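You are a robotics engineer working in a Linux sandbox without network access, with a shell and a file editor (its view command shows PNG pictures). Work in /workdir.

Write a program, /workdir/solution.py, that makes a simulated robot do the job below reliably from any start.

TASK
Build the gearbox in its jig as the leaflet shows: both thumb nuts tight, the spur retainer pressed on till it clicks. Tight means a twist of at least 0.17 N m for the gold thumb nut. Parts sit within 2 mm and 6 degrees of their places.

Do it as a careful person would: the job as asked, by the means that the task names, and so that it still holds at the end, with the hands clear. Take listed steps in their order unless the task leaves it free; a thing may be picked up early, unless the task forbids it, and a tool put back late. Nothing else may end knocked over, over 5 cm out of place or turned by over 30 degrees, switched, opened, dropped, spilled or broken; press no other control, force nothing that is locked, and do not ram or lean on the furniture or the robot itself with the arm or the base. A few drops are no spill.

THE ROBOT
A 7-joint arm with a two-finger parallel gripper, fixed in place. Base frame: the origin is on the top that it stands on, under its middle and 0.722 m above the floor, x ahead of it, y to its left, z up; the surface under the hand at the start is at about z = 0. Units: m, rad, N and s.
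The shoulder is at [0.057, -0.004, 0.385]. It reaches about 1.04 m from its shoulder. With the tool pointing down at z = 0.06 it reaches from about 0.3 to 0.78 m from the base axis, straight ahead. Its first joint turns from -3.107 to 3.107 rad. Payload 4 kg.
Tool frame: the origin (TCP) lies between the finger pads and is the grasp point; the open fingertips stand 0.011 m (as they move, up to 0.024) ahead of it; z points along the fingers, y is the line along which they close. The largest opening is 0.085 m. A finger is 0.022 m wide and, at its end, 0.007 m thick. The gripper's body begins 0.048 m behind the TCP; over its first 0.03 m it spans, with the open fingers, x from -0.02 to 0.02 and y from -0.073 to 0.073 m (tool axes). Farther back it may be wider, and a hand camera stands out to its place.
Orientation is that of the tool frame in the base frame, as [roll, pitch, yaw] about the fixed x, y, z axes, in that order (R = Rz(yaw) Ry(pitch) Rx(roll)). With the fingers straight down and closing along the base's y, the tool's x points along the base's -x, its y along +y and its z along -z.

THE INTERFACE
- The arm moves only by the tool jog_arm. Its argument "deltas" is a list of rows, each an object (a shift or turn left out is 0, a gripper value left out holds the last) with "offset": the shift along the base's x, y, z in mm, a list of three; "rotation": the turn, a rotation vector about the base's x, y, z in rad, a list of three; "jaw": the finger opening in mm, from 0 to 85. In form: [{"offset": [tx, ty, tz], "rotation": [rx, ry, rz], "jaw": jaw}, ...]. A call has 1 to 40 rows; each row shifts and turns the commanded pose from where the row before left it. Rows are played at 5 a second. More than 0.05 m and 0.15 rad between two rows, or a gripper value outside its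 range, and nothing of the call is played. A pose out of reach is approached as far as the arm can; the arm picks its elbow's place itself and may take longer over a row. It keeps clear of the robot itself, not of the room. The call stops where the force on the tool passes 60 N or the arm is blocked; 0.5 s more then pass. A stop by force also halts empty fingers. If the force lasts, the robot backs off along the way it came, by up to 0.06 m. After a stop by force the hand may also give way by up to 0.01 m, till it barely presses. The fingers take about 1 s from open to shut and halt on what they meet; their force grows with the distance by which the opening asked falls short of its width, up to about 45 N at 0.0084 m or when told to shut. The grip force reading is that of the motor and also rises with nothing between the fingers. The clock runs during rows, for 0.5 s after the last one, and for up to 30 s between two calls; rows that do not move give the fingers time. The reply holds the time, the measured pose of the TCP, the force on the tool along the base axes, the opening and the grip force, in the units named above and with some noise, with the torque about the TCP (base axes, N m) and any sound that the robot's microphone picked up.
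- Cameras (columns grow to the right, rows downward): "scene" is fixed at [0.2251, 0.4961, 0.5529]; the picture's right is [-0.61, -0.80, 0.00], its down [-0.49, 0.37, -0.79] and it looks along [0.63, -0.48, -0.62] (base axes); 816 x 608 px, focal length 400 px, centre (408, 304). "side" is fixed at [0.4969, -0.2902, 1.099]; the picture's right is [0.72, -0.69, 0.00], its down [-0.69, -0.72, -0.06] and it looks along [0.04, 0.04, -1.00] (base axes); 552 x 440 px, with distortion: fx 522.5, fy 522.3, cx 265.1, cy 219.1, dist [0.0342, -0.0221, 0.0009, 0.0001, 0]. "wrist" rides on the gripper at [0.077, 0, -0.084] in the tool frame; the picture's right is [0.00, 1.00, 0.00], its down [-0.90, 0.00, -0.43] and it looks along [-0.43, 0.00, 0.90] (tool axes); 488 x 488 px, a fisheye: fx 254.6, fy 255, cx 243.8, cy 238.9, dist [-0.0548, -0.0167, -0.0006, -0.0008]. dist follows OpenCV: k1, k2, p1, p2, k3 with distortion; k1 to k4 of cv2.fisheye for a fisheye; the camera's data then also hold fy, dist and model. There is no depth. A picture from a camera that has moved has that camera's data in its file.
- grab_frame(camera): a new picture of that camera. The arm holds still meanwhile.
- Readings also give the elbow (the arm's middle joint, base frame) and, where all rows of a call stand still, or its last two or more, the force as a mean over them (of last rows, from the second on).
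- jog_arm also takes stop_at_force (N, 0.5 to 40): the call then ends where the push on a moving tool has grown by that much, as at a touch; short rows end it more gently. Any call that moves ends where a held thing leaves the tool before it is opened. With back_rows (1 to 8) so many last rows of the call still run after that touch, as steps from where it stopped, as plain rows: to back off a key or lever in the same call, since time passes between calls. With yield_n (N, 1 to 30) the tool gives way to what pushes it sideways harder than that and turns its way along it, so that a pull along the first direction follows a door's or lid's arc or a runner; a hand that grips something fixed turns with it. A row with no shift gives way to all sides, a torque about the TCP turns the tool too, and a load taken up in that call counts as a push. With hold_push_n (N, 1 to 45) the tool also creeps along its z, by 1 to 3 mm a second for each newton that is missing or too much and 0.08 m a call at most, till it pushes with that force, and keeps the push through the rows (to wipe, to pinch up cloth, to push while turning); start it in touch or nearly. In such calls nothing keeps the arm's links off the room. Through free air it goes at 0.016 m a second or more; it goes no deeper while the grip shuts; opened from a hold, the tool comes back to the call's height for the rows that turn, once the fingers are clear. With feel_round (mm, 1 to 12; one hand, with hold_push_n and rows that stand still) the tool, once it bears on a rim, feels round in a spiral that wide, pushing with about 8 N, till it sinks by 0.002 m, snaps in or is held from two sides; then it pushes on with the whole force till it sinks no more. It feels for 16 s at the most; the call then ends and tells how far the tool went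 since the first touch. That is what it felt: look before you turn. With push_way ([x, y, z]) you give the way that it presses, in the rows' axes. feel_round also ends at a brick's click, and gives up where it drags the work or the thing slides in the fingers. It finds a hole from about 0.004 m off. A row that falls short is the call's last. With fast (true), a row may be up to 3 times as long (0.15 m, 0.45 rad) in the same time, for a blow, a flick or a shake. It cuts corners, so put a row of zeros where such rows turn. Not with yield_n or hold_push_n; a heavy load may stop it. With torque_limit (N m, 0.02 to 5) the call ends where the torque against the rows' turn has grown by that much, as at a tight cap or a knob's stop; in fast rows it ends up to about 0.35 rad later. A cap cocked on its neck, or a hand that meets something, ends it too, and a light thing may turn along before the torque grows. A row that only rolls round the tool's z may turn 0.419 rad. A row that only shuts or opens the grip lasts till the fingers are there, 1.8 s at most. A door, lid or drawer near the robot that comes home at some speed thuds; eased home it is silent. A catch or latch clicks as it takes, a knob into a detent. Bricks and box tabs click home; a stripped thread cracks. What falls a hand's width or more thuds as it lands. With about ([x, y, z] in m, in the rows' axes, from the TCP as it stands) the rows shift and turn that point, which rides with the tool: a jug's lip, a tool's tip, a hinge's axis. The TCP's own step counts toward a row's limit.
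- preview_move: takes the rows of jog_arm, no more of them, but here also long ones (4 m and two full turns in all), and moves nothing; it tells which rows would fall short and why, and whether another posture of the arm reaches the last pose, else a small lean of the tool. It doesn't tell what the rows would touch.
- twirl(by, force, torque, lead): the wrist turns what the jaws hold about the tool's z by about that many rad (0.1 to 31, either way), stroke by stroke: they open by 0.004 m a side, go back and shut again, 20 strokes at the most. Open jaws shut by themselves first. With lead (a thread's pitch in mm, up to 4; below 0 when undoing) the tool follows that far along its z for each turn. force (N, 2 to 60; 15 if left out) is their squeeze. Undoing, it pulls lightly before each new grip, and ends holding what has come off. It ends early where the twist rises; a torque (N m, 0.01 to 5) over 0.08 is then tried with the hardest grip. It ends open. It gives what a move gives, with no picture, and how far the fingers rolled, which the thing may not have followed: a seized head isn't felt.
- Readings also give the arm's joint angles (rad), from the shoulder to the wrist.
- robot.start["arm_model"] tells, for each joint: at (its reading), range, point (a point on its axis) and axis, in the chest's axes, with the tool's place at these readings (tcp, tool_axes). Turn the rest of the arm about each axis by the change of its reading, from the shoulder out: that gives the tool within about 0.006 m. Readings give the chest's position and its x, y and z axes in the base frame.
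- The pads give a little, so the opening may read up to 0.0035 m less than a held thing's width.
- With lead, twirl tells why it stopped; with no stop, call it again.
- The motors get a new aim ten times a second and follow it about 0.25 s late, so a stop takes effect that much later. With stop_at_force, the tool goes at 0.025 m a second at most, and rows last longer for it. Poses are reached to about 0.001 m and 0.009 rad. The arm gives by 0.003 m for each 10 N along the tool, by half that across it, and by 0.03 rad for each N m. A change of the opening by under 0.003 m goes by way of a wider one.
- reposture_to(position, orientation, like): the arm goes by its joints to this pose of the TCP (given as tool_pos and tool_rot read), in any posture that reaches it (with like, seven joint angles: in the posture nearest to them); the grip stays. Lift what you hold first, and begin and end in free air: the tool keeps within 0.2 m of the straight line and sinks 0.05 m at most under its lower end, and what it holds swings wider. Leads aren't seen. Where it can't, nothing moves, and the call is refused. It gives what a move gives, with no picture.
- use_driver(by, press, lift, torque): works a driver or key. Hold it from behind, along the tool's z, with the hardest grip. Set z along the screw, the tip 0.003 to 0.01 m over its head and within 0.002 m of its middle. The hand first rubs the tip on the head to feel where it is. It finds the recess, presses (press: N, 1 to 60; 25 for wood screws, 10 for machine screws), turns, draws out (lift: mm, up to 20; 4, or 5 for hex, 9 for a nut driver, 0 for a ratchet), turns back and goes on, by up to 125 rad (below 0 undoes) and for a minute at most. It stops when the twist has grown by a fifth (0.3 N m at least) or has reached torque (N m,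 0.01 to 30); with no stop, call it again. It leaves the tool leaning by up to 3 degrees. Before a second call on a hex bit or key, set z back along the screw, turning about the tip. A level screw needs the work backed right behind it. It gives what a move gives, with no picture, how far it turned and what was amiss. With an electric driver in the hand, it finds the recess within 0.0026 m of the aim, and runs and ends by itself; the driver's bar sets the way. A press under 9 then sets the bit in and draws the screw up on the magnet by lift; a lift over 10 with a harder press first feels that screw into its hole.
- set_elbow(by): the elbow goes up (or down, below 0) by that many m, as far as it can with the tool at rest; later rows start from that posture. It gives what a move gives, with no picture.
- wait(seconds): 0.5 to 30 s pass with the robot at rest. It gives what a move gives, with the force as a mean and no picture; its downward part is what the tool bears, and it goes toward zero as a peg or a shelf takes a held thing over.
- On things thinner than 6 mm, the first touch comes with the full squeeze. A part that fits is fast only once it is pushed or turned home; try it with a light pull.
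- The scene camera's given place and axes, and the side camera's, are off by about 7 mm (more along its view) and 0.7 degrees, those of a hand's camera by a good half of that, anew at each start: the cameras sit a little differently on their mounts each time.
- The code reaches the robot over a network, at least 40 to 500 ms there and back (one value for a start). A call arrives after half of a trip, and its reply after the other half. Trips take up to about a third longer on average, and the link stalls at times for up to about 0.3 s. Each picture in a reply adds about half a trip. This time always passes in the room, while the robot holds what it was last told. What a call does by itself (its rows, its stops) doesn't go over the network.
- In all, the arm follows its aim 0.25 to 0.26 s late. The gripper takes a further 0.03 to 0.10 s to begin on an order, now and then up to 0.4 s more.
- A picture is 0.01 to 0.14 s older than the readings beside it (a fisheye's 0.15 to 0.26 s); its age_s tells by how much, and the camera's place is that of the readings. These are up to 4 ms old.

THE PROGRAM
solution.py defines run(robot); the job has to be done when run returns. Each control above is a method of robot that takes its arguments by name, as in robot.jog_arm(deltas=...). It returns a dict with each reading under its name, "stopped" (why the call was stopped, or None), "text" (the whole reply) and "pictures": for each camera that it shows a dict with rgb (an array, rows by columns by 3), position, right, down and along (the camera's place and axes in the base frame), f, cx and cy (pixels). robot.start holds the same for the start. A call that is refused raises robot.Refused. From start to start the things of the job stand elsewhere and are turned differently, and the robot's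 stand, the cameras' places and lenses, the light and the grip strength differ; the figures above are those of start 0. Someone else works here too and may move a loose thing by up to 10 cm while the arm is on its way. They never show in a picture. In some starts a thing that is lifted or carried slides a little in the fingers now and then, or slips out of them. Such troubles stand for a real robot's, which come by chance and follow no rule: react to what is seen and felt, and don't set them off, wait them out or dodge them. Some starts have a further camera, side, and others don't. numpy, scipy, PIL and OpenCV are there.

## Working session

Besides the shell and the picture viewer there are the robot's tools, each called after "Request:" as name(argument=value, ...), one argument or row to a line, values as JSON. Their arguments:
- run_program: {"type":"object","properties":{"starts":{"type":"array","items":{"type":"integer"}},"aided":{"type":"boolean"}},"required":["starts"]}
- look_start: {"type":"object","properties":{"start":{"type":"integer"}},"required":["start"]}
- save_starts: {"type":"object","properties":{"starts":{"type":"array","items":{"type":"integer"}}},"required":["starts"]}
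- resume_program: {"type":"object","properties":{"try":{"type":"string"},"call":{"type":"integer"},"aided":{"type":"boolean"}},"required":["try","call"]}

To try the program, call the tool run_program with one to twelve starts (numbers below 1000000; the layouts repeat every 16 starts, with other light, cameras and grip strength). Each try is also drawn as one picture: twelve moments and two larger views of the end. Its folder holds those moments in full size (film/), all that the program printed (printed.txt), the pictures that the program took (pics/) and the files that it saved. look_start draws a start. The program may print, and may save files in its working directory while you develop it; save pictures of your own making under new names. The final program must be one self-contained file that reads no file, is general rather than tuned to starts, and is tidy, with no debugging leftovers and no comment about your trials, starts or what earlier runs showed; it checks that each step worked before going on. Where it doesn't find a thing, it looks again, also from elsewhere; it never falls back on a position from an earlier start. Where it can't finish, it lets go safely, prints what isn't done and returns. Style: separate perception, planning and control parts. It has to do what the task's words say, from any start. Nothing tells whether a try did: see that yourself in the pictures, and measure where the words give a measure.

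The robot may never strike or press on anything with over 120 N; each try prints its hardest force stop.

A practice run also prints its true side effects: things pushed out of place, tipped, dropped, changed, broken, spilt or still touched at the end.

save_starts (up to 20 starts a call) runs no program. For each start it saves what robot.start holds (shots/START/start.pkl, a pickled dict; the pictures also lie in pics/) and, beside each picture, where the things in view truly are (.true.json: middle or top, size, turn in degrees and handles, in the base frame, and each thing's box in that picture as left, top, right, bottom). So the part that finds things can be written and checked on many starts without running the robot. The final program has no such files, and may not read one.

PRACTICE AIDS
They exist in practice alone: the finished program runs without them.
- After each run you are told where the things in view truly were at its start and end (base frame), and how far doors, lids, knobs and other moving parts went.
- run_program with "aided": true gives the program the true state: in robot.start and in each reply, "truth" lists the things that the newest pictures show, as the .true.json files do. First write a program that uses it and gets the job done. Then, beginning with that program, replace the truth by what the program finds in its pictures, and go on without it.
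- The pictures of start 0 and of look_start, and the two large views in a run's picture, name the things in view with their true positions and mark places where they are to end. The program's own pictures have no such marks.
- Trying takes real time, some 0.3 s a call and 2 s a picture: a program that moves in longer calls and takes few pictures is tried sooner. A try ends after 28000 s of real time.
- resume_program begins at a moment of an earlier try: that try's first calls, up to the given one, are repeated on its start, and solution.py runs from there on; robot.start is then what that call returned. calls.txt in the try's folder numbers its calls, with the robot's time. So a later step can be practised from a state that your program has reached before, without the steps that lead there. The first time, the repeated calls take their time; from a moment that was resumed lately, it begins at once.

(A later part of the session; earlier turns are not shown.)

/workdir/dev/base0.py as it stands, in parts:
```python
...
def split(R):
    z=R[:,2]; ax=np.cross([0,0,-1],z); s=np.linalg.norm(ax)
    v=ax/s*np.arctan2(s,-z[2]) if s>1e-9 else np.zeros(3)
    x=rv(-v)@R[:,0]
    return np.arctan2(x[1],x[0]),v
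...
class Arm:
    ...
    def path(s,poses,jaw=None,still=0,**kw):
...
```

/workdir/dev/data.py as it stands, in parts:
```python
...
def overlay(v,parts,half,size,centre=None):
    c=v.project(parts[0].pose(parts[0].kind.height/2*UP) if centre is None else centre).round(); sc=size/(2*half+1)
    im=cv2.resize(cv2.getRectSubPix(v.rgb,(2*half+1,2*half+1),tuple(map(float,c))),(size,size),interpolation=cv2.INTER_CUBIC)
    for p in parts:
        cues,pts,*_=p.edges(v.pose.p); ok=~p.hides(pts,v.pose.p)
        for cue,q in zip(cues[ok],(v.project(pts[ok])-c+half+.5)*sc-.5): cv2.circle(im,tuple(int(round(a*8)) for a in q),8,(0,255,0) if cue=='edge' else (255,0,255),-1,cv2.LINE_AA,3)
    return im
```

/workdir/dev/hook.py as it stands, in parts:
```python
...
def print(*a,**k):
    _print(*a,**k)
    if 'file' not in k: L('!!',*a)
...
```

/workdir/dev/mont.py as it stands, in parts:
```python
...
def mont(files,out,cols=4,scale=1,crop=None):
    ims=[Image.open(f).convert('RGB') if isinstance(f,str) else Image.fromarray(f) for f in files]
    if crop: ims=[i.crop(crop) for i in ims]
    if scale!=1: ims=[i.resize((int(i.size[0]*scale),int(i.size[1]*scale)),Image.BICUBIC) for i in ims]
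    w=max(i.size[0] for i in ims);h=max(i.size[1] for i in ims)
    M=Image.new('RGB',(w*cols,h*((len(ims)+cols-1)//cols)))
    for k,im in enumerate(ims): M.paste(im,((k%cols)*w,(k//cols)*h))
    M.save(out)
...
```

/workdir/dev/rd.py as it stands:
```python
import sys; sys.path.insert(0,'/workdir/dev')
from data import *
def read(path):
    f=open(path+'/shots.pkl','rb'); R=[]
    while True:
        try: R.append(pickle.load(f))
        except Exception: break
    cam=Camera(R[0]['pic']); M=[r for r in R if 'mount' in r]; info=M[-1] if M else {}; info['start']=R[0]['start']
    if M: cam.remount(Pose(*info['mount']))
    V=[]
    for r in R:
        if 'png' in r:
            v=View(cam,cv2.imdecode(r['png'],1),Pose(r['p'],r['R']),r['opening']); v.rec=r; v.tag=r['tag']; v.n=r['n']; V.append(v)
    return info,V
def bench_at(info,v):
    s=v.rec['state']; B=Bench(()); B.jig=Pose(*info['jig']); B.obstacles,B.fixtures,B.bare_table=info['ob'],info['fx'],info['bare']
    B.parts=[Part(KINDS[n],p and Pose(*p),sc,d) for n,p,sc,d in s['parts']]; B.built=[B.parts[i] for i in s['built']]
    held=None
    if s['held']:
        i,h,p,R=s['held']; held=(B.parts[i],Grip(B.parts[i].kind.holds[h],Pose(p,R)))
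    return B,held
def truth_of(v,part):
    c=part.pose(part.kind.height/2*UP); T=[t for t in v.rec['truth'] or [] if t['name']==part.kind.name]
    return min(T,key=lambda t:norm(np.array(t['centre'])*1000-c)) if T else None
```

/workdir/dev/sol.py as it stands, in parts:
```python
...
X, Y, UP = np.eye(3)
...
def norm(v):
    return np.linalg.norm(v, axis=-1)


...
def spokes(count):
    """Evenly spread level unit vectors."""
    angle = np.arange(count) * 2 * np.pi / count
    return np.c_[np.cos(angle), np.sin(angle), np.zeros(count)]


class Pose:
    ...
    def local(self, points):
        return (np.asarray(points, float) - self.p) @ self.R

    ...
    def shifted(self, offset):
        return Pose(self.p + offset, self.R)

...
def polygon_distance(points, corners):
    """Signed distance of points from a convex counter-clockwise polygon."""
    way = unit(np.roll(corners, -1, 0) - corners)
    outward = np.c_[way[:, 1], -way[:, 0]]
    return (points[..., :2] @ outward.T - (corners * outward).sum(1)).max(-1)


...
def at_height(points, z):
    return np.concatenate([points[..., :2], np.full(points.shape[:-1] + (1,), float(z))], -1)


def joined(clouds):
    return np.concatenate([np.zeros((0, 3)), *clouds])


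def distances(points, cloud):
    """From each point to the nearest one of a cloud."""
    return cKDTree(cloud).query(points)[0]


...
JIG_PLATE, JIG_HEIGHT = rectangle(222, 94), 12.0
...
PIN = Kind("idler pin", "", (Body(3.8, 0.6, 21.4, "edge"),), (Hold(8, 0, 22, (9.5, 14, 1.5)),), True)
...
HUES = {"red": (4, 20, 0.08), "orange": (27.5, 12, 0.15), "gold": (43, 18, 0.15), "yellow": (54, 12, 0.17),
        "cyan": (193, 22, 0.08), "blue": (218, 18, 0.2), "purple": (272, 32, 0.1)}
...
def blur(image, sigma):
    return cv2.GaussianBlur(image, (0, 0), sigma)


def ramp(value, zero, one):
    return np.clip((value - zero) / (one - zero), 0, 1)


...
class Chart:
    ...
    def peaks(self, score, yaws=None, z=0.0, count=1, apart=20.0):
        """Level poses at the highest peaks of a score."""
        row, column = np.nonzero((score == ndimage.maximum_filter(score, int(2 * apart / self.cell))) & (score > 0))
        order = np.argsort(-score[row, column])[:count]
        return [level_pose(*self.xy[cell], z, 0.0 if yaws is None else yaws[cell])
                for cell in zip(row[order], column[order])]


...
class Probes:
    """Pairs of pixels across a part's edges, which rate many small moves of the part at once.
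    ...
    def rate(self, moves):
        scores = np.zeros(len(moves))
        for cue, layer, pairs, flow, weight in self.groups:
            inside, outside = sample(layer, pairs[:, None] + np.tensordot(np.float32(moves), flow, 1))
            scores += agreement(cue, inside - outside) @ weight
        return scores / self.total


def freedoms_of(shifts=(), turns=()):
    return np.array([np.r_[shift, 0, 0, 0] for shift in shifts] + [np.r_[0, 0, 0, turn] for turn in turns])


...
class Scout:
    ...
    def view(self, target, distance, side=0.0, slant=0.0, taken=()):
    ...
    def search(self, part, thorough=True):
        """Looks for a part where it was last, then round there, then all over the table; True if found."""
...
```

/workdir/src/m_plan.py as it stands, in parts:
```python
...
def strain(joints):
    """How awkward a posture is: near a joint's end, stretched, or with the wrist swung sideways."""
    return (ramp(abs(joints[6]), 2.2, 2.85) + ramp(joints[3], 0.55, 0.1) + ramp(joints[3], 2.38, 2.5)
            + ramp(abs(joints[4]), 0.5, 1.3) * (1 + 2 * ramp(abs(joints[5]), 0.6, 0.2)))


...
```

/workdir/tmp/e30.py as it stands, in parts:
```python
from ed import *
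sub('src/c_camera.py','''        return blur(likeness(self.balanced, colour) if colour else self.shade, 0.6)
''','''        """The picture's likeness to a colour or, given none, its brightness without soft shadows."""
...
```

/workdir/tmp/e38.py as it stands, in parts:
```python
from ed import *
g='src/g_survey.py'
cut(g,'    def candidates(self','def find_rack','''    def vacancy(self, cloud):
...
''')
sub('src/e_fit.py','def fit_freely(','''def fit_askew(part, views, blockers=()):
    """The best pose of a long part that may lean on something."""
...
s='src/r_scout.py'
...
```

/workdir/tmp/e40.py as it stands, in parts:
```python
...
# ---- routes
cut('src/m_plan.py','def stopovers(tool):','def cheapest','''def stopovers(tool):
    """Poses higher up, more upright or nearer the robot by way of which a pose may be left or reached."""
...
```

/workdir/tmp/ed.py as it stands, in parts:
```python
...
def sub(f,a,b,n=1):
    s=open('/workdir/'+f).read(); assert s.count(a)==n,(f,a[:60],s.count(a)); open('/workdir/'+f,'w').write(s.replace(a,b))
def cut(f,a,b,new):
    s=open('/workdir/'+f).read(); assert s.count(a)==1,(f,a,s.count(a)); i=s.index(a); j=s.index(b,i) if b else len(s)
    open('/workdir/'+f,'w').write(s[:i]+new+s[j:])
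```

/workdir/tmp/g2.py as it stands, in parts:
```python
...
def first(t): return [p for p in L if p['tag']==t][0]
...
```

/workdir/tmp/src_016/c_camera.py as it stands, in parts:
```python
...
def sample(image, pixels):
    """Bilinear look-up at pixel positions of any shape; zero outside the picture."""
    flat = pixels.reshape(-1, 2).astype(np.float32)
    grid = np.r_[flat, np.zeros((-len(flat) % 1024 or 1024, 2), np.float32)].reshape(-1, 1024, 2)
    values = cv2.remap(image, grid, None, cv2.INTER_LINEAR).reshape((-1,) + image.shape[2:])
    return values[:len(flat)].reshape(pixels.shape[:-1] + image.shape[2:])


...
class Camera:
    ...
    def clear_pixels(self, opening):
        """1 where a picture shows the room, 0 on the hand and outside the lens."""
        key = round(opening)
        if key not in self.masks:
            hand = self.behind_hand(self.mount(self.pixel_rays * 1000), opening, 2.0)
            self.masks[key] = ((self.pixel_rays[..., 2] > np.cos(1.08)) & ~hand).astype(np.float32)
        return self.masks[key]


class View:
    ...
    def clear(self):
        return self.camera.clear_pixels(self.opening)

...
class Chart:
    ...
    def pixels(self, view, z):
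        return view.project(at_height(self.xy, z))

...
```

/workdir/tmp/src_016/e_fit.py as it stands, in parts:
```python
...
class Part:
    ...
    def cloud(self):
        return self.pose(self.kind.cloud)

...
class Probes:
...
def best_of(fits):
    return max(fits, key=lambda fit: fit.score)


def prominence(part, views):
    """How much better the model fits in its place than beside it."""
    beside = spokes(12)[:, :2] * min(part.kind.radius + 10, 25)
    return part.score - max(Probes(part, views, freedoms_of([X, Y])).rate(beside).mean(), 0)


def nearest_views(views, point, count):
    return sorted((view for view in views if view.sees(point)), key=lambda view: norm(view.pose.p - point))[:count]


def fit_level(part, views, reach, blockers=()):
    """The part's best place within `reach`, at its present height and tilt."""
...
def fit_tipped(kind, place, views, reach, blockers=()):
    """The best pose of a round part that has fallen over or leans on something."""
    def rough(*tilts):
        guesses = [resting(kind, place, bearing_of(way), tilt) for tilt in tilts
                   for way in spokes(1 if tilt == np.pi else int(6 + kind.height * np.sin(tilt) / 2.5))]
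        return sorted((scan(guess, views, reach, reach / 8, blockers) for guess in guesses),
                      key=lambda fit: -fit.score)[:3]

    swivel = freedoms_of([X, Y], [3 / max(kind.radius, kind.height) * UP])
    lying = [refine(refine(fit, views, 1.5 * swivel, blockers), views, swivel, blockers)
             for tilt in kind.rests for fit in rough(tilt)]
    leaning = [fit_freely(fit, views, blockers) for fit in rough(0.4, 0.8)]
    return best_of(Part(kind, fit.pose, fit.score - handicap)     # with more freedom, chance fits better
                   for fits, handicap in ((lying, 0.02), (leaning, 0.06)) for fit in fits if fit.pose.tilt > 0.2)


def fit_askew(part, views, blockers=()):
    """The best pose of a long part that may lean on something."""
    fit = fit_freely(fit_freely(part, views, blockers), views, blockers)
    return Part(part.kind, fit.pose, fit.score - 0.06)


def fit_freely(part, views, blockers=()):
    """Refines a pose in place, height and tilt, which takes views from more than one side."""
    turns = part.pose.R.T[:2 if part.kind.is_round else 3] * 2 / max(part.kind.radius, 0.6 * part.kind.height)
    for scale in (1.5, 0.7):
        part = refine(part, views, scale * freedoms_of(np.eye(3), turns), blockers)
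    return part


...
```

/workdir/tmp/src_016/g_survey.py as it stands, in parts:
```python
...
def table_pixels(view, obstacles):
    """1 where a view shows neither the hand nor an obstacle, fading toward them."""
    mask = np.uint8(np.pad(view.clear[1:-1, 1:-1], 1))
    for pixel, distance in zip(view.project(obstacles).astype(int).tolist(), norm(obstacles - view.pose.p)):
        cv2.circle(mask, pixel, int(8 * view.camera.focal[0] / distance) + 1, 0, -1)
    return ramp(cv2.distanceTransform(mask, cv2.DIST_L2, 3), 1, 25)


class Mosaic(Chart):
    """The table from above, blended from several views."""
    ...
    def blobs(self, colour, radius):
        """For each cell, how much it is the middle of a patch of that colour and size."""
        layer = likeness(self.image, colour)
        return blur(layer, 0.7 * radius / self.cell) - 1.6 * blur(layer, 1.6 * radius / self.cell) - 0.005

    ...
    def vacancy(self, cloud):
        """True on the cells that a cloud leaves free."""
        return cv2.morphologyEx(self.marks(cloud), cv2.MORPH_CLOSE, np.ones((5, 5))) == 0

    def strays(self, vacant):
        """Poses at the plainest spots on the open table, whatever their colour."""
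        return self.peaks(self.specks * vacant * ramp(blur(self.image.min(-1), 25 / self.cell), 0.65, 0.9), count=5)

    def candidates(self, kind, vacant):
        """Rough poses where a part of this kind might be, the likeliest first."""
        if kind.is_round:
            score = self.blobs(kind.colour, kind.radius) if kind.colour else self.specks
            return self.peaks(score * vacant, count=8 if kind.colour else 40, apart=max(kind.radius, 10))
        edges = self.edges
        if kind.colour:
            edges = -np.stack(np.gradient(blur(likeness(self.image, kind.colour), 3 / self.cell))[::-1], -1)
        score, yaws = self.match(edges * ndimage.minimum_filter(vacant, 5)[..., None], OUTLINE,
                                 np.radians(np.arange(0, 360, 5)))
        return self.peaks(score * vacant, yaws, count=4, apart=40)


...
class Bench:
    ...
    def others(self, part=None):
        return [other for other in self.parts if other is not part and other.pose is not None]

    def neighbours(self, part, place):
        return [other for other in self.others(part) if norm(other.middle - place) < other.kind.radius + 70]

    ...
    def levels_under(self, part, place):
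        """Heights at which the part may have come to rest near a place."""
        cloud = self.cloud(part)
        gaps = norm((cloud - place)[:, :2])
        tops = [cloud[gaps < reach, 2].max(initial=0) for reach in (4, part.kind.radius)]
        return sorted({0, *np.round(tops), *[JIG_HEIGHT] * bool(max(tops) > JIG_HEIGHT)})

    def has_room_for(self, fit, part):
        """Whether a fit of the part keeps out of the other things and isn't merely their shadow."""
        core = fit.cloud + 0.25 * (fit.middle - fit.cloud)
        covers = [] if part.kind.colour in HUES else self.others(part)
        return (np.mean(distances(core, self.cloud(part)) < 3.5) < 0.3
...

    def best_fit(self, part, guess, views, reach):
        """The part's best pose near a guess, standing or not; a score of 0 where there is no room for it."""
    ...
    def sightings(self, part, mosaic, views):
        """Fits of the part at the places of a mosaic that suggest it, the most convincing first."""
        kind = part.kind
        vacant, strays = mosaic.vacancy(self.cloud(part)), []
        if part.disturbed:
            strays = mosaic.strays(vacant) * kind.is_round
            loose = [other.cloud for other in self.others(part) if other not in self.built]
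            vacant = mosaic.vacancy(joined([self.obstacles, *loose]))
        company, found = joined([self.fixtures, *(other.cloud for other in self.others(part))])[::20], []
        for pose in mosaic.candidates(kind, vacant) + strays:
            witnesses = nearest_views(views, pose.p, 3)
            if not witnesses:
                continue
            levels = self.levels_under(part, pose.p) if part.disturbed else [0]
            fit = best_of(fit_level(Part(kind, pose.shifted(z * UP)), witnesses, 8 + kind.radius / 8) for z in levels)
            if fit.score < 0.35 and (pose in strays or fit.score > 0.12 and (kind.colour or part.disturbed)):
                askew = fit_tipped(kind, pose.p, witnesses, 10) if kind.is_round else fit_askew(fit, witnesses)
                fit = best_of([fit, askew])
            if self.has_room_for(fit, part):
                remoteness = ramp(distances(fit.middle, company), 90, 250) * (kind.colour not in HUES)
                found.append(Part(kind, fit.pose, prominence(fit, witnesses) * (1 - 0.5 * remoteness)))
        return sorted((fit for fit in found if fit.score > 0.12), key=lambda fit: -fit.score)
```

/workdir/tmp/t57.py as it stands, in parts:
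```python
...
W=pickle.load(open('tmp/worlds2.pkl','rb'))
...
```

```bash
cd /workdir/tmp && cat > e42.py <<'E'
from ed import *
sub('src/m_plan.py','''swung sideways."""
''','''swung sideways."""
    if abs(joints[4]) > 0.7 and joints[5] < -0.7:       # it would have to flip over to come upright
        return np.inf
''')
# ---- pin search
cut('src/g_survey.py','    def strays(','        edges = self.edges','''    def lone_specks(self, vacant):
        """Like specks, but faint on the rims of what is known."""
        return self.specks * vacant * (0.3 + ramp(blur(np.float32(vacant & self.seen), 8 / self.cell), 0.7, 1))

    def strays(self, vacant):
        """Poses at the plainest spots on the open table, whatever their colour."""
        light = ramp(blur(self.image.min(-1), 25 / self.cell), 0.65, 0.9)
        return self.peaks(self.lone_specks(vacant) * light, count=8, apart=12)

    def candidates(self, kind, vacant):
        """Rough poses where a part of this kind might be, the likeliest first."""
        if kind.is_round and kind.colour:
            return self.peaks(self.blobs(kind.colour, kind.radius) * vacant, count=8, apart=max(kind.radius, 10))
        if kind.is_round:
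            return self.peaks(self.lone_specks(vacant), count=80, apart=9)
''')
cut('src/g_survey.py','        vacant, strays = mosaic','    \n' if 0 else None,'''        vacant = mosaic.vacancy(self.cloud(part))
        strays = mosaic.strays(vacant) if kind.is_round and (part.disturbed or not kind.colour) else []
        if part.disturbed:
            loose = [other.cloud for other in self.others(part) if other not in self.built]
            vacant = mosaic.vacancy(joined([self.obstacles, *loose]))
        company, found = joined([self.fixtures, *(other.cloud for other in self.others(part))])[::20], []
        for rank, pose in enumerate(strays + mosaic.candidates(kind, vacant)):
            witnesses = nearest_views(views, pose.p, 3)
            if not witnesses:
                continue
            levels = self.levels_under(part, pose.p) if part.disturbed else [0]
            fit = best_of(fit_level(Part(kind, pose.shifted(z * UP)), witnesses, 11 + kind.radius / 10) for z in levels)
            may_lie = rank < len(strays) or rank < 40 and fit.score > 0.12 and (kind.colour or part.disturbed)
            if may_lie and prominence(fit, witnesses) < 0.33:
                level = JIG_HEIGHT * (polygon_distance(self.jig.local(pose.p), JIG_PLATE) < 0)
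                fit = best_of([fit, fit_tipped(kind, at_height(pose.p, level), witnesses, 11) if kind.is_round
                               else fit_askew(fit, witnesses)])
            if self.has_room_for(fit, part):
                remoteness = ramp(distances(fit.middle, company), 90, 250) * (kind.colour not in HUES)
                found.append(Part(kind, fit.pose, prominence(fit, witnesses) * (1 - 0.5 * remoteness)))
        return sorted((fit for fit in found if fit.score > 0.12), key=lambda fit: -fit.score)


''')
sub('src/e_fit.py','''    leaning = [fit_freely(fit, views, blockers) for fit in rough(0.4, 0.8)]
    return best_of(Part(kind, fit.pose, fit.score - handicap)     # with more freedom, chance fits better
                   for fits, handicap in ((lying, 0.02), (leaning, 0.06)) for fit in fits if fit.pose.tilt > 0.2)''','''    leaning = [fit_freely(fit, views, blockers) for fit in rough(0.4, 0.8)]
    leaning = [fit for fit in leaning if fit.pose.tilt > 0.2 and fit.cloud[:, 2].min() > -2.5]
    return best_of(Part(kind, fit.pose, fit.score - handicap)     # with more freedom, chance fits better
                   for fits, handicap in ((lying, 0.02), (leaning, 0.06)) for fit in fits)''')
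E
python3 e42.py; cd ..; dev/build.sh; (timeout 570 python3 tmp/t57b.py 218,249,419,511,204,251,439,509,135,45,22,48,143 > tmp/o1.txt 2>&1 &) ; cat > tmp/t69.py <<'E'
import sys; sys.path.insert(0,'/workdir/dev')
from rd import *
cv2.setNumThreads(1)
for r,ns in (('016_start42',(68,69)),('016_start33',(44,45)),('016_start47',(57,58))):
    info,V=read('/workdir/runs/'+r); W=[V[n] for n in ns]; print([w.tag for w in W])
    B,_=bench_at(info,W[-1]); B.gearbox=B.jig; pin=B.parts[3]; c=[np.array(t['centre'])*1000 for w in W for t in w.rec['truth'] if t['name']==PIN.name][0]
    t0=time.time(); F=B.sightings(pin,Mosaic(W,B.obstacles,c+[30,30,0],240),W); print(r,c,time.time()-t0)
    for f in F[:8]: print('   ',f.middle,'%.2f t%.0f'%(f.score,np.degrees(f.pose.tilt)),B.jig.local(f.middle), '*'*int(norm(f.middle-c)<8))
for r in ('015_start24','016_start40'):
    info,V=read('/workdir/runs/'+r); W=V[27:29]; B,_=bench_at(info,W[-1]); B.gearbox=B.jig; pin=B.parts[3]
    f=B.best_fit(pin,Part(PIN,pin.pose),W,10); print(f.middle,f.pose.tilt,f.score,prominence(f,W),fit_level(pin,W,10).score,fit_tipped(PIN,pin.pose.p,W,14).score)
E
python3 tmp/t69.py
```

```text
['sweeps<search<build_in<run<run<<module><', 'sweeps<search<build_in<run<run<<module><']
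016_start42 [592.  93.   4.] 11.350672006607056
    [398.08 270.87  10.12] 0.45 t51 [-213.26 -205.56   -1.88] 
    [591.52  93.23   3.8 ] 0.40 t90 [-225.19   56.8    -8.2 ] *
    [591.52  93.23   3.8 ] 0.40 t90 [-225.19   56.8    -8.2 ] *
    [446.16   5.4   32.  ] 0.35 t0 [-60.18  16.6   20.  ] 
    [456.55  25.09  31.  ] 0.32 t0 [-81.43   9.97  19.  ] 
    [411.29 -42.86  23.  ] 0.32 t0 [-1.43 26.24 11.  ] 
    [720.62 241.39   9.13] 0.32 t38 [-421.2    42.76   -2.87] 
    [720.62 241.39   9.13] 0.32 t38 [-421.2    42.76   -2.87] 
['sweeps<search<build_in<run<run<<module><', 'sweeps<search<build_in<run<run<<module><']
016_start33 [129. 517.   4.] 12.329696416854858
    [324.92 377.64  11.  ] 0.39 t0 [ -43.19 -157.87   -1.  ] 
    [342.44 562.14  18.53] 0.39 t37 [ 99.08 -39.11   6.53] 
    [133.67 512.86  11.  ] 0.37 t0 [-83.93  72.78  -1.  ] 
    [133.67 512.86  11.  ] 0.37 t0 [-83.93  72.78  -1.  ] 
    [220.73 703.7   10.57] 0.31 t55 [112.21 147.12  -1.43] 
    [312.22 364.38  11.  ] 0.31 t0 [ -61.54 -158.36   -1.  ] 
    [287.86 330.08  11.  ] 0.30 t0 [-102.99 -165.59   -1.  ] 
    [330.98 382.96  11.  ] 0.30 t0 [ -35.14 -158.35   -1.  ] 
['sweeps<search<build_in<run<run<<module><', 'sweeps<search<build_in<run<run<<module><']
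016_start47 [621.  28.   4.] 13.321901798248291
    [620.68  26.99   3.8 ] 0.32 t90 [-71.   163.06  -8.2 ] *
    [620.67  26.99   3.8 ] 0.32 t90 [-71.   163.06  -8.2 ] *
    [620.67  26.99   3.8 ] 0.32 t90 [-71.   163.06  -8.2 ] *
    [616.82  21.66  11.  ] 0.30 t0 [-69.96 156.56  -1.  ] 
    [454.13 -94.53  20.43] 0.24 t20 [-103.01  -40.6     8.43] 
    [ 659.49 -166.61    3.8 ] 0.21 t90 [93.24 53.47 -8.2 ] 
    [544.68 -53.94   3.8 ] 0.19 t90 [-67.61  52.1   -8.2 ] 
    [ 571.72 -102.81    3.8 ] 0.18 t90 [-13.94  36.61  -8.2 ] 
[485.3  249.02   9.05] 0.42386289943057753 0.5047956829483053 0.3642645508350416 0.4888605617895738 0.5047956829483053
[485.89 247.62  11.  ] 0.0 0.5298342286052272 0.37224893061839814 0.5298342286052272 0.5277464721878562
```

```bash
cd /workdir && cat > tmp/t69.py <<'E'
import sys; sys.path.insert(0,'/workdir/dev')
from rd import *
cv2.setNumThreads(1); ims=[]
for r,ns in (('016_start42',(68,69)),('016_start33',(44,45)),('016_start47',(57,58))):
    info,V=read('/workdir/runs/'+r); W=[V[n] for n in ns]
    B,_=bench_at(info,W[-1]); B.gearbox=B.jig; pin=B.parts[3]; c=[np.array(t['centre'])*1000 for w in W for t in w.rec['truth'] if t['name']==PIN.name][0]
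    t0=time.time(); F=B.sightings(pin,Mosaic(W,B.obstacles,c+[30,30,0],240),W); print(r,c,time.time()-t0)
    F=[f for i,f in enumerate(F) if all(norm(f.middle-g.middle)>8 for g in F[:i])]
    for f in (F*3)[:6]:
        b=np.sort(Probes(f,W,freedoms_of([X,Y])).rate(spokes(24)[:,:2]*13.8))
        print('   ',f.middle,'%.2f t%.0f'%(f.score,np.degrees(f.pose.tilt)),'max %.2f top6 %.2f'%(f.score+b.mean()-b[-1],f.score+b.mean()-b[-6:].mean()),'gap %.0f'%np.median(distances(f.cloud,B.cloud(pin))),[round(Probes(f,[v],freedoms_of([X,Y])).rate(np.zeros((1,2)))[0],2).item() for v in W], '*'*int(norm(f.middle-c)<11))
        ims+=[overlay(v,[f],20,120) for v in W]
mont(ims,'tmp/a.png',12)
E
python3 tmp/t69.py;  cat tmp/o1.txt | sed 's/sw-0.0\/-0.0//g' | cut -c1-260
```

```text
016_start42 [592.  93.   4.] 11.25825548171997
    [398.08 270.87  10.12] 0.45 t51 max 0.20 top6 0.27 gap 6 [0.0, 0.77] 
    [591.52  93.23   3.8 ] 0.40 t90 max 0.32 top6 0.34 gap 101 [0.52, 0.54] *
    [446.16   5.4   32.  ] 0.35 t0 max 0.07 top6 0.14 gap 12 [0.67, 0.59] 
    [456.55  25.09  31.  ] 0.32 t0 max 0.05 top6 0.18 gap 6 [0.59, 0.58] 
    [411.29 -42.86  23.  ] 0.32 t0 max 0.09 top6 0.15 gap 6 [0.66, 0.58] 
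    [720.62 241.39   9.13] 0.32 t38 max 0.07 top6 0.15 gap 37 [0.62, 0.0] 
016_start33 [129. 517.   4.] 13.219823598861694
    [324.92 377.64  11.  ] 0.39 t0 max 0.35 top6 0.38 gap 61 [0.0, 0.08] 
    [342.44 562.14  18.53] 0.39 t37 max 0.30 top6 0.32 gap 7 [0.68, 0.45] 
    [133.67 512.86  11.  ] 0.37 t0 max 0.15 top6 0.25 gap 26 [0.47, 0.47] *
    [220.73 703.7   10.57] 0.31 t55 max 0.12 top6 0.16 gap 6 [0.52, 0.66] 
    [312.22 364.38  11.  ] 0.31 t0 max 0.31 top6 0.31 gap 50 [0.0, 0.0] 
    [287.86 330.08  11.  ] 0.30 t0 max 0.30 top6 0.30 gap 23 [0.0, 0.0] 
016_start47 [621.  28.   4.] 13.317362785339355
    [620.68  26.99   3.8 ] 0.32 t90 max 0.22 top6 0.28 gap 55 [0.41, 0.49] *
    [616.82  21.66  11.  ] 0.30 t0 max 0.17 top6 0.24 gap 63 [0.38, 0.41] *
    [454.13 -94.53  20.43] 0.24 t20 max 0.13 top6 0.18 gap 8 [0.31, 0.44] 
    [ 659.49 -166.61    3.8 ] 0.21 t90 max 0.06 top6 0.07 gap 7 [0.45, 0.41] 
    [544.68 -53.94   3.8 ] 0.19 t90 max 0.01 top6 0.07 gap 6 [0.46, 0.33] 
    [ 571.72 -102.81    3.8 ] 0.18 t90 max 0.06 top6 0.09 gap 7 [0.4, 0.33] 
OK   218 28 step 14 spur retainer t180 at [-227.    8.   -5.] dir -94 r345 >180 l40/40 sw0.1/-0.5 R122 | >90 l60/30 sw0.3/-0.0 R231 | >0 l60/30 sw-0.0/-0.2 R242 | >0 l0/0  R111 26s
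OK   249 31 step 14 spur retainer t180 at [-161.  -43.   -5.] dir -177 r356 >180 l40/40 sw0.5/0.5 R121 | >90 l60/30 sw-0.5/0.8 R131 | >0 l30/60 sw-0.9/-0.0 R122 | >0 l0/0  R111 18s
OK   419 1 step 14 spur retainer t180 at [-206.   -5.   -5.] dir 44 r374 >180 l40/40  R121 | >90 l60/30 sw-0.5/0.8 R221 | >0 l30/60 sw-0.8/-0.6 R112 | >0 l0/0  R111 26s
OK   511 1 step 14 spur retainer t180 at [-300.  -19.   -5.] dir -11 r295 >180 l40/40 sw-0.1/0.2 R121 | >90 l60/30 sw-0.6/-0.7 R211 | >0 l25/65 sw0.7/-0.0 R133 | >0 l0/0  R111 21s
```

View /workdir/tmp/a.png

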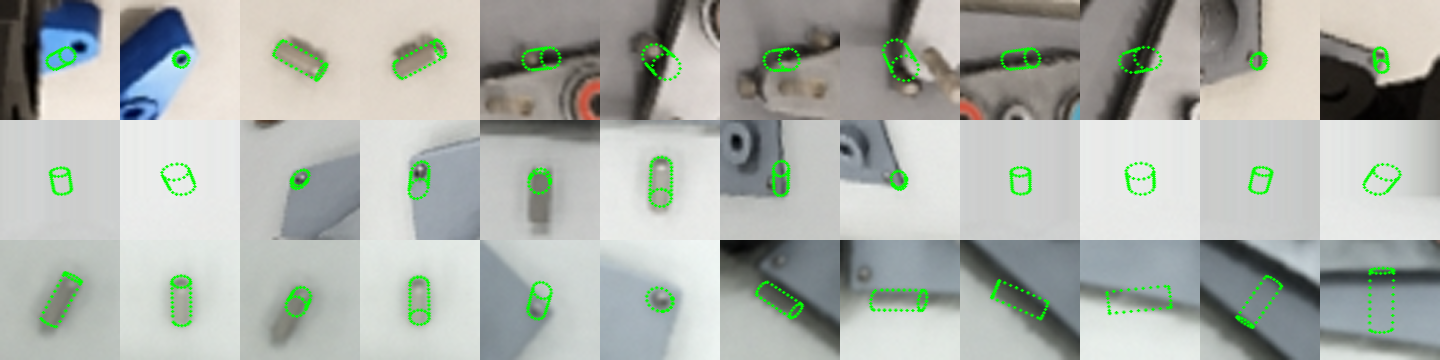

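```bash
cd /workdir/tmp && cat > e43.py <<'E'
from ed import *
sub('src/c_camera.py','''of any shape; zero outside the picture."""''','''of any shape."""''')
sub('src/c_camera.py','''    values = cv2.remap(image, grid, None, cv2.INTER_LINEAR).reshape((-1,) + image.shape[2:])
    return values[:len(flat)].reshape(pixels.shape[:-1] + image.shape[2:])''','''    values = cv2.remap(image, grid, None, cv2.INTER_LINEAR, borderMode=cv2.BORDER_REPLICATE)
    return values.reshape((-1,) + image.shape[2:])[:len(flat)].reshape(pixels.shape[:-1] + image.shape[2:])''')
sub('src/c_camera.py','''0 on the hand and outside the lens."""''','''0 on the hand, outside the lens and along the frame."""''')
sub('src/c_camera.py','''            self.masks[key] = ((self.pixel_rays[..., 2] > np.cos(1.08)) & ~hand).astype(np.float32)''','''            self.masks[key] = np.pad(np.float32((self.pixel_rays[..., 2] > np.cos(1.08)) & ~hand)[1:-1, 1:-1], 1)''')
sub('src/g_survey.py','np.uint8(np.pad(view.clear[1:-1, 1:-1], 1))','np.uint8(view.clear)')
sub('src/e_fit.py','''in its place than beside it."""
    beside = spokes(12)[:, :2] * min(part.kind.radius + 10, 25)
    return part.score - max(Probes(part, views, freedoms_of([X, Y])).rate(beside).mean(), 0)''','''in its place than in the best places beside it."""
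    beside = spokes(24)[:, :2] * min(part.kind.radius + 10, 25)
    return part.score - max(np.sort(Probes(part, views, freedoms_of([X, Y])).rate(beside))[-6:].mean(), 0)''')
sub('src/g_survey.py','''        company, found = joined([self.fixtures, *(other.cloud for other in self.others(part))])[::20], []''','''        company, found = joined([self.fixtures, *(other.cloud for other in self.others(part))]), []''')
sub('src/g_survey.py','''                remoteness = ramp(distances(fit.middle, company), 90, 250) * (kind.colour not in HUES)
                found.append(Part(kind, fit.pose, prominence(fit, witnesses) * (1 - 0.5 * remoteness)))''','''                gap = norm(company - fit.middle).min()      # likenesses abound on known things and far from them
                trust = 1 if kind.colour in HUES else np.interp(gap, [6, 15, 90, 250], [0.75, 1, 1, 0.5])
                found.append(Part(kind, fit.pose, prominence(fit, witnesses) * trust))''')
E
python3 e43.py; cd ..; dev/build.sh; cat > tmp/t70.py <<'E'
# prominence of logged inspections
import sys,re,collections; sys.path.insert(0,'/workdir/dev')
from rd import *
cv2.setNumThreads(1)
D=collections.defaultdict(list)
for r in sorted(glob.glob('runs/01[456]_start*')):
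    info,V=read(r); prev=-1; seen=set()
    for l in open(r+'/log.txt'):
        if ' inspect #' not in l: continue
        n=int(re.search(r'#(\d+)',l).group(1))
        m=re.search(r'inspect #\d+ (.*?) True .*\| .* s(-?[\d.]+) at \[(.*?)\] tilt (\d+) ERR \[(.*?)\] ttilt (\d+)',l)
        if m and n+1<len(V):
            W=[v for v in V[max(prev+1,n-2):n+1] if v.tag.startswith('inspect')]; c=np.array(m.group(3).split(),float); e=np.array(m.group(5).split(),float)
            B,_=bench_at(info,V[n+1]); P=[p for p in B.others() if p.kind.name==m.group(1) and norm(p.pose(p.kind.height/2*UP)-c)<1]; key=(m.group(1),tuple((c/15).round()))
            if P and key not in seen:
                seen.add(key); p=P[0]; p.score=Probes(p,W,freedoms_of([X,Y]),0,B.neighbours(p,p.middle)).rate(np.zeros((1,2)))[0]-(0 if p.pose.tilt<.01 else .02 if min(abs(p.pose.tilt-t) for t in p.kind.rests)<.001 else .06)
                D[m.group(1),bool(np.hypot(*e[:2])<5)].append((round(prominence(p,W),2).item(),float(m.group(2))))
        prev=n
for k in sorted(D): v=sorted(D[k]); print(k,len(v),v[:6] if k[1] else v[-12:],v[len(v)//2])
E
python3 tmp/t70.py; cat tmp/o1.txt | sed 's/sw-0.0\/-0.0//g' | cut -c1-260 | tail -n +5
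```

```text
('differential gear', True) 44 [(0.21, 0.3), (0.22, 0.47), (0.25, 0.42), (0.26, 0.32), (0.28, 0.41), (0.28, 0.47)] (0.41, 0.5)
('gearbox case', True) 37 [(0.35, 0.43), (0.37, 0.44), (0.38, 0.44), (0.38, 0.45), (0.39, 0.46), (0.4, 0.4)] (0.42, 0.5)
('gearbox cover', True) 2 [(0.42, 0.48), (0.49, 0.58)] (0.49, 0.58)
('gold thumb nut', True) 22 [(0.43, 0.47), (0.51, 0.59), (0.52, 0.6), (0.59, 0.62), (0.64, 0.64), (0.67, 0.67)] (0.7, 0.7)
('idler gear', True) 25 [(0.51, 0.53), (0.51, 0.53), (0.51, 0.53), (0.52, 0.55), (0.52, 0.57), (0.53, 0.55)] (0.55, 0.57)
('idler pin', False) 7 [(0.11, 0.29), (0.11, 0.3), (0.17, 0.3), (0.21, 0.37), (0.29, 0.43), (0.39, 0.5), (0.44, 0.54)] (0.21, 0.37)
('idler pin', True) 56 [(0.19, 0.45), (0.25, 0.38), (0.25, 0.41), (0.26, 0.45), (0.27, 0.41), (0.28, 0.41)] (0.37, 0.44)
('large blue bearing', True) 11 [(0.55, 0.59), (0.56, 0.58), (0.58, 0.59), (0.58, 0.6), (0.58, 0.6), (0.59, 0.62)] (0.59, 0.62)
('slipper plate', True) 1 [(0.54, 0.55)] (0.54, 0.55)
('small red bearing', True) 19 [(0.22, 0.35), (0.3, 0.41), (0.44, 0.48), (0.48, 0.62), (0.53, 0.67), (0.55, 0.63)] (0.57, 0.64)
('spur retainer', True) 15 [(0.57, 0.58), (0.58, 0.58), (0.58, 0.68), (0.59, 0.59), (0.6, 0.6), (0.6, 0.61)] (0.61, 0.71)
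('top shaft', True) 36 [(0.26, 0.38), (0.27, 0.39), (0.28, 0.47), (0.29, 0.4), (0.29, 0.46), (0.3, 0.4)] (0.48, 0.57)
('yellow spur gear', True) 1 [(0.73, 0.71)] (0.73, 0.71)
OK   204 1 step 8 gold thumb nut t180 at [97. 66. -7.] dir -26 r669 pinch22>180 l0/0  R122 | >90 l60/30 sw-0.6/-0.7 R221 | >0 l25/65 sw0.6/-0.0 R122 | >0 l0/0  R111 17s
OK   251 2 step 8 gold thumb nut t180 at [65. 46.  5.] dir 115 r693 pinch22>180 l0/0  R121 | >90 l60/30 sw-0.9/0.7 R231 | >0 l30/60 sw-0.8/0.5 R121 | >0 l0/0  R121 20s
OK   439 25 step 14 spur retainer t180 at [-88. -65.  -5.] dir -52 r386 >180 l40/40 sw1.4/0.5 R111 | >90 l60/30 sw0.5/-0.7 R121 | >0 l60/30 sw0.9/-0.4 R231 | >0 l0/0  R111 18s
OK   509 13 step 5 differential gear t128 at [175. -73.  11.] dir -128 r183 >128 l39/39 sw0.6/0.3 R131 | >24 l58/50 sw0.8/-0.4 R231 | >0 l24/0 sw0.7/-0.0 R111 | >0 l0/0  R121 16s
OK   135 25 step 8 gold thumb nut t180 at [90. 62. -7.] dir 149 r341 pinch22>180 l0/0  R111 | >90 l60/30 sw0.8/-0.6 R231 | >0 l30/60 sw0.7/-0.6 R132 | >0 l0/0  R122 15s
OK   45 6 step 8 gold thumb nut t180 at [105.  13.   5.] dir 17 r614 pinch22>180 l0/0  R132 | >90 l60/30 sw1.4/0.8 R121 | >0 l30/60 sw-0.9/-0.0 R132 | >0 l0/0  R111 22s
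OK   22 1 step 5 differential gear t128 at [200.  32.  11.] dir -99 r748 >24 l58/46 sw-1.2/-0.0 R221 | >0 l4/20  R111 | >0 l0/0  R121 5s
```

```bash
cd /workdir && wc -l src/* && cat dev/build.sh && cat tmp/ed.py
```

```text
   158 src/a_head.py
   212 src/b_models.py
   247 src/c_camera.py
   215 src/e_fit.py
   260 src/g_survey.py
   176 src/m_plan.py
   218 src/n_grasp.py
   124 src/p_arm.py
   205 src/r_scout.py
   240 src/t_fitter.py
    19 src/x_job.py
  2074 total
#!/bin/bash
# usage: build.sh [extra files appended]
cd /workdir; cat src/[a-y]_*.py > dev/sol.py; cat dev/sol.py "$@" > solution.py; python3 -c "import ast;ast.parse(open('solution.py').read())"
import sys
def sub(f,a,b,n=1):
    s=open('/workdir/'+f).read(); assert s.count(a)==n,(f,a[:60],s.count(a)); open('/workdir/'+f,'w').write(s.replace(a,b))
def cut(f,a,b,new):
    s=open('/workdir/'+f).read(); assert s.count(a)==1,(f,a,s.count(a)); i=s.index(a); j=s.index(b,i) if b else len(s)
    open('/workdir/'+f,'w').write(s[:i]+new+s[j:])
```

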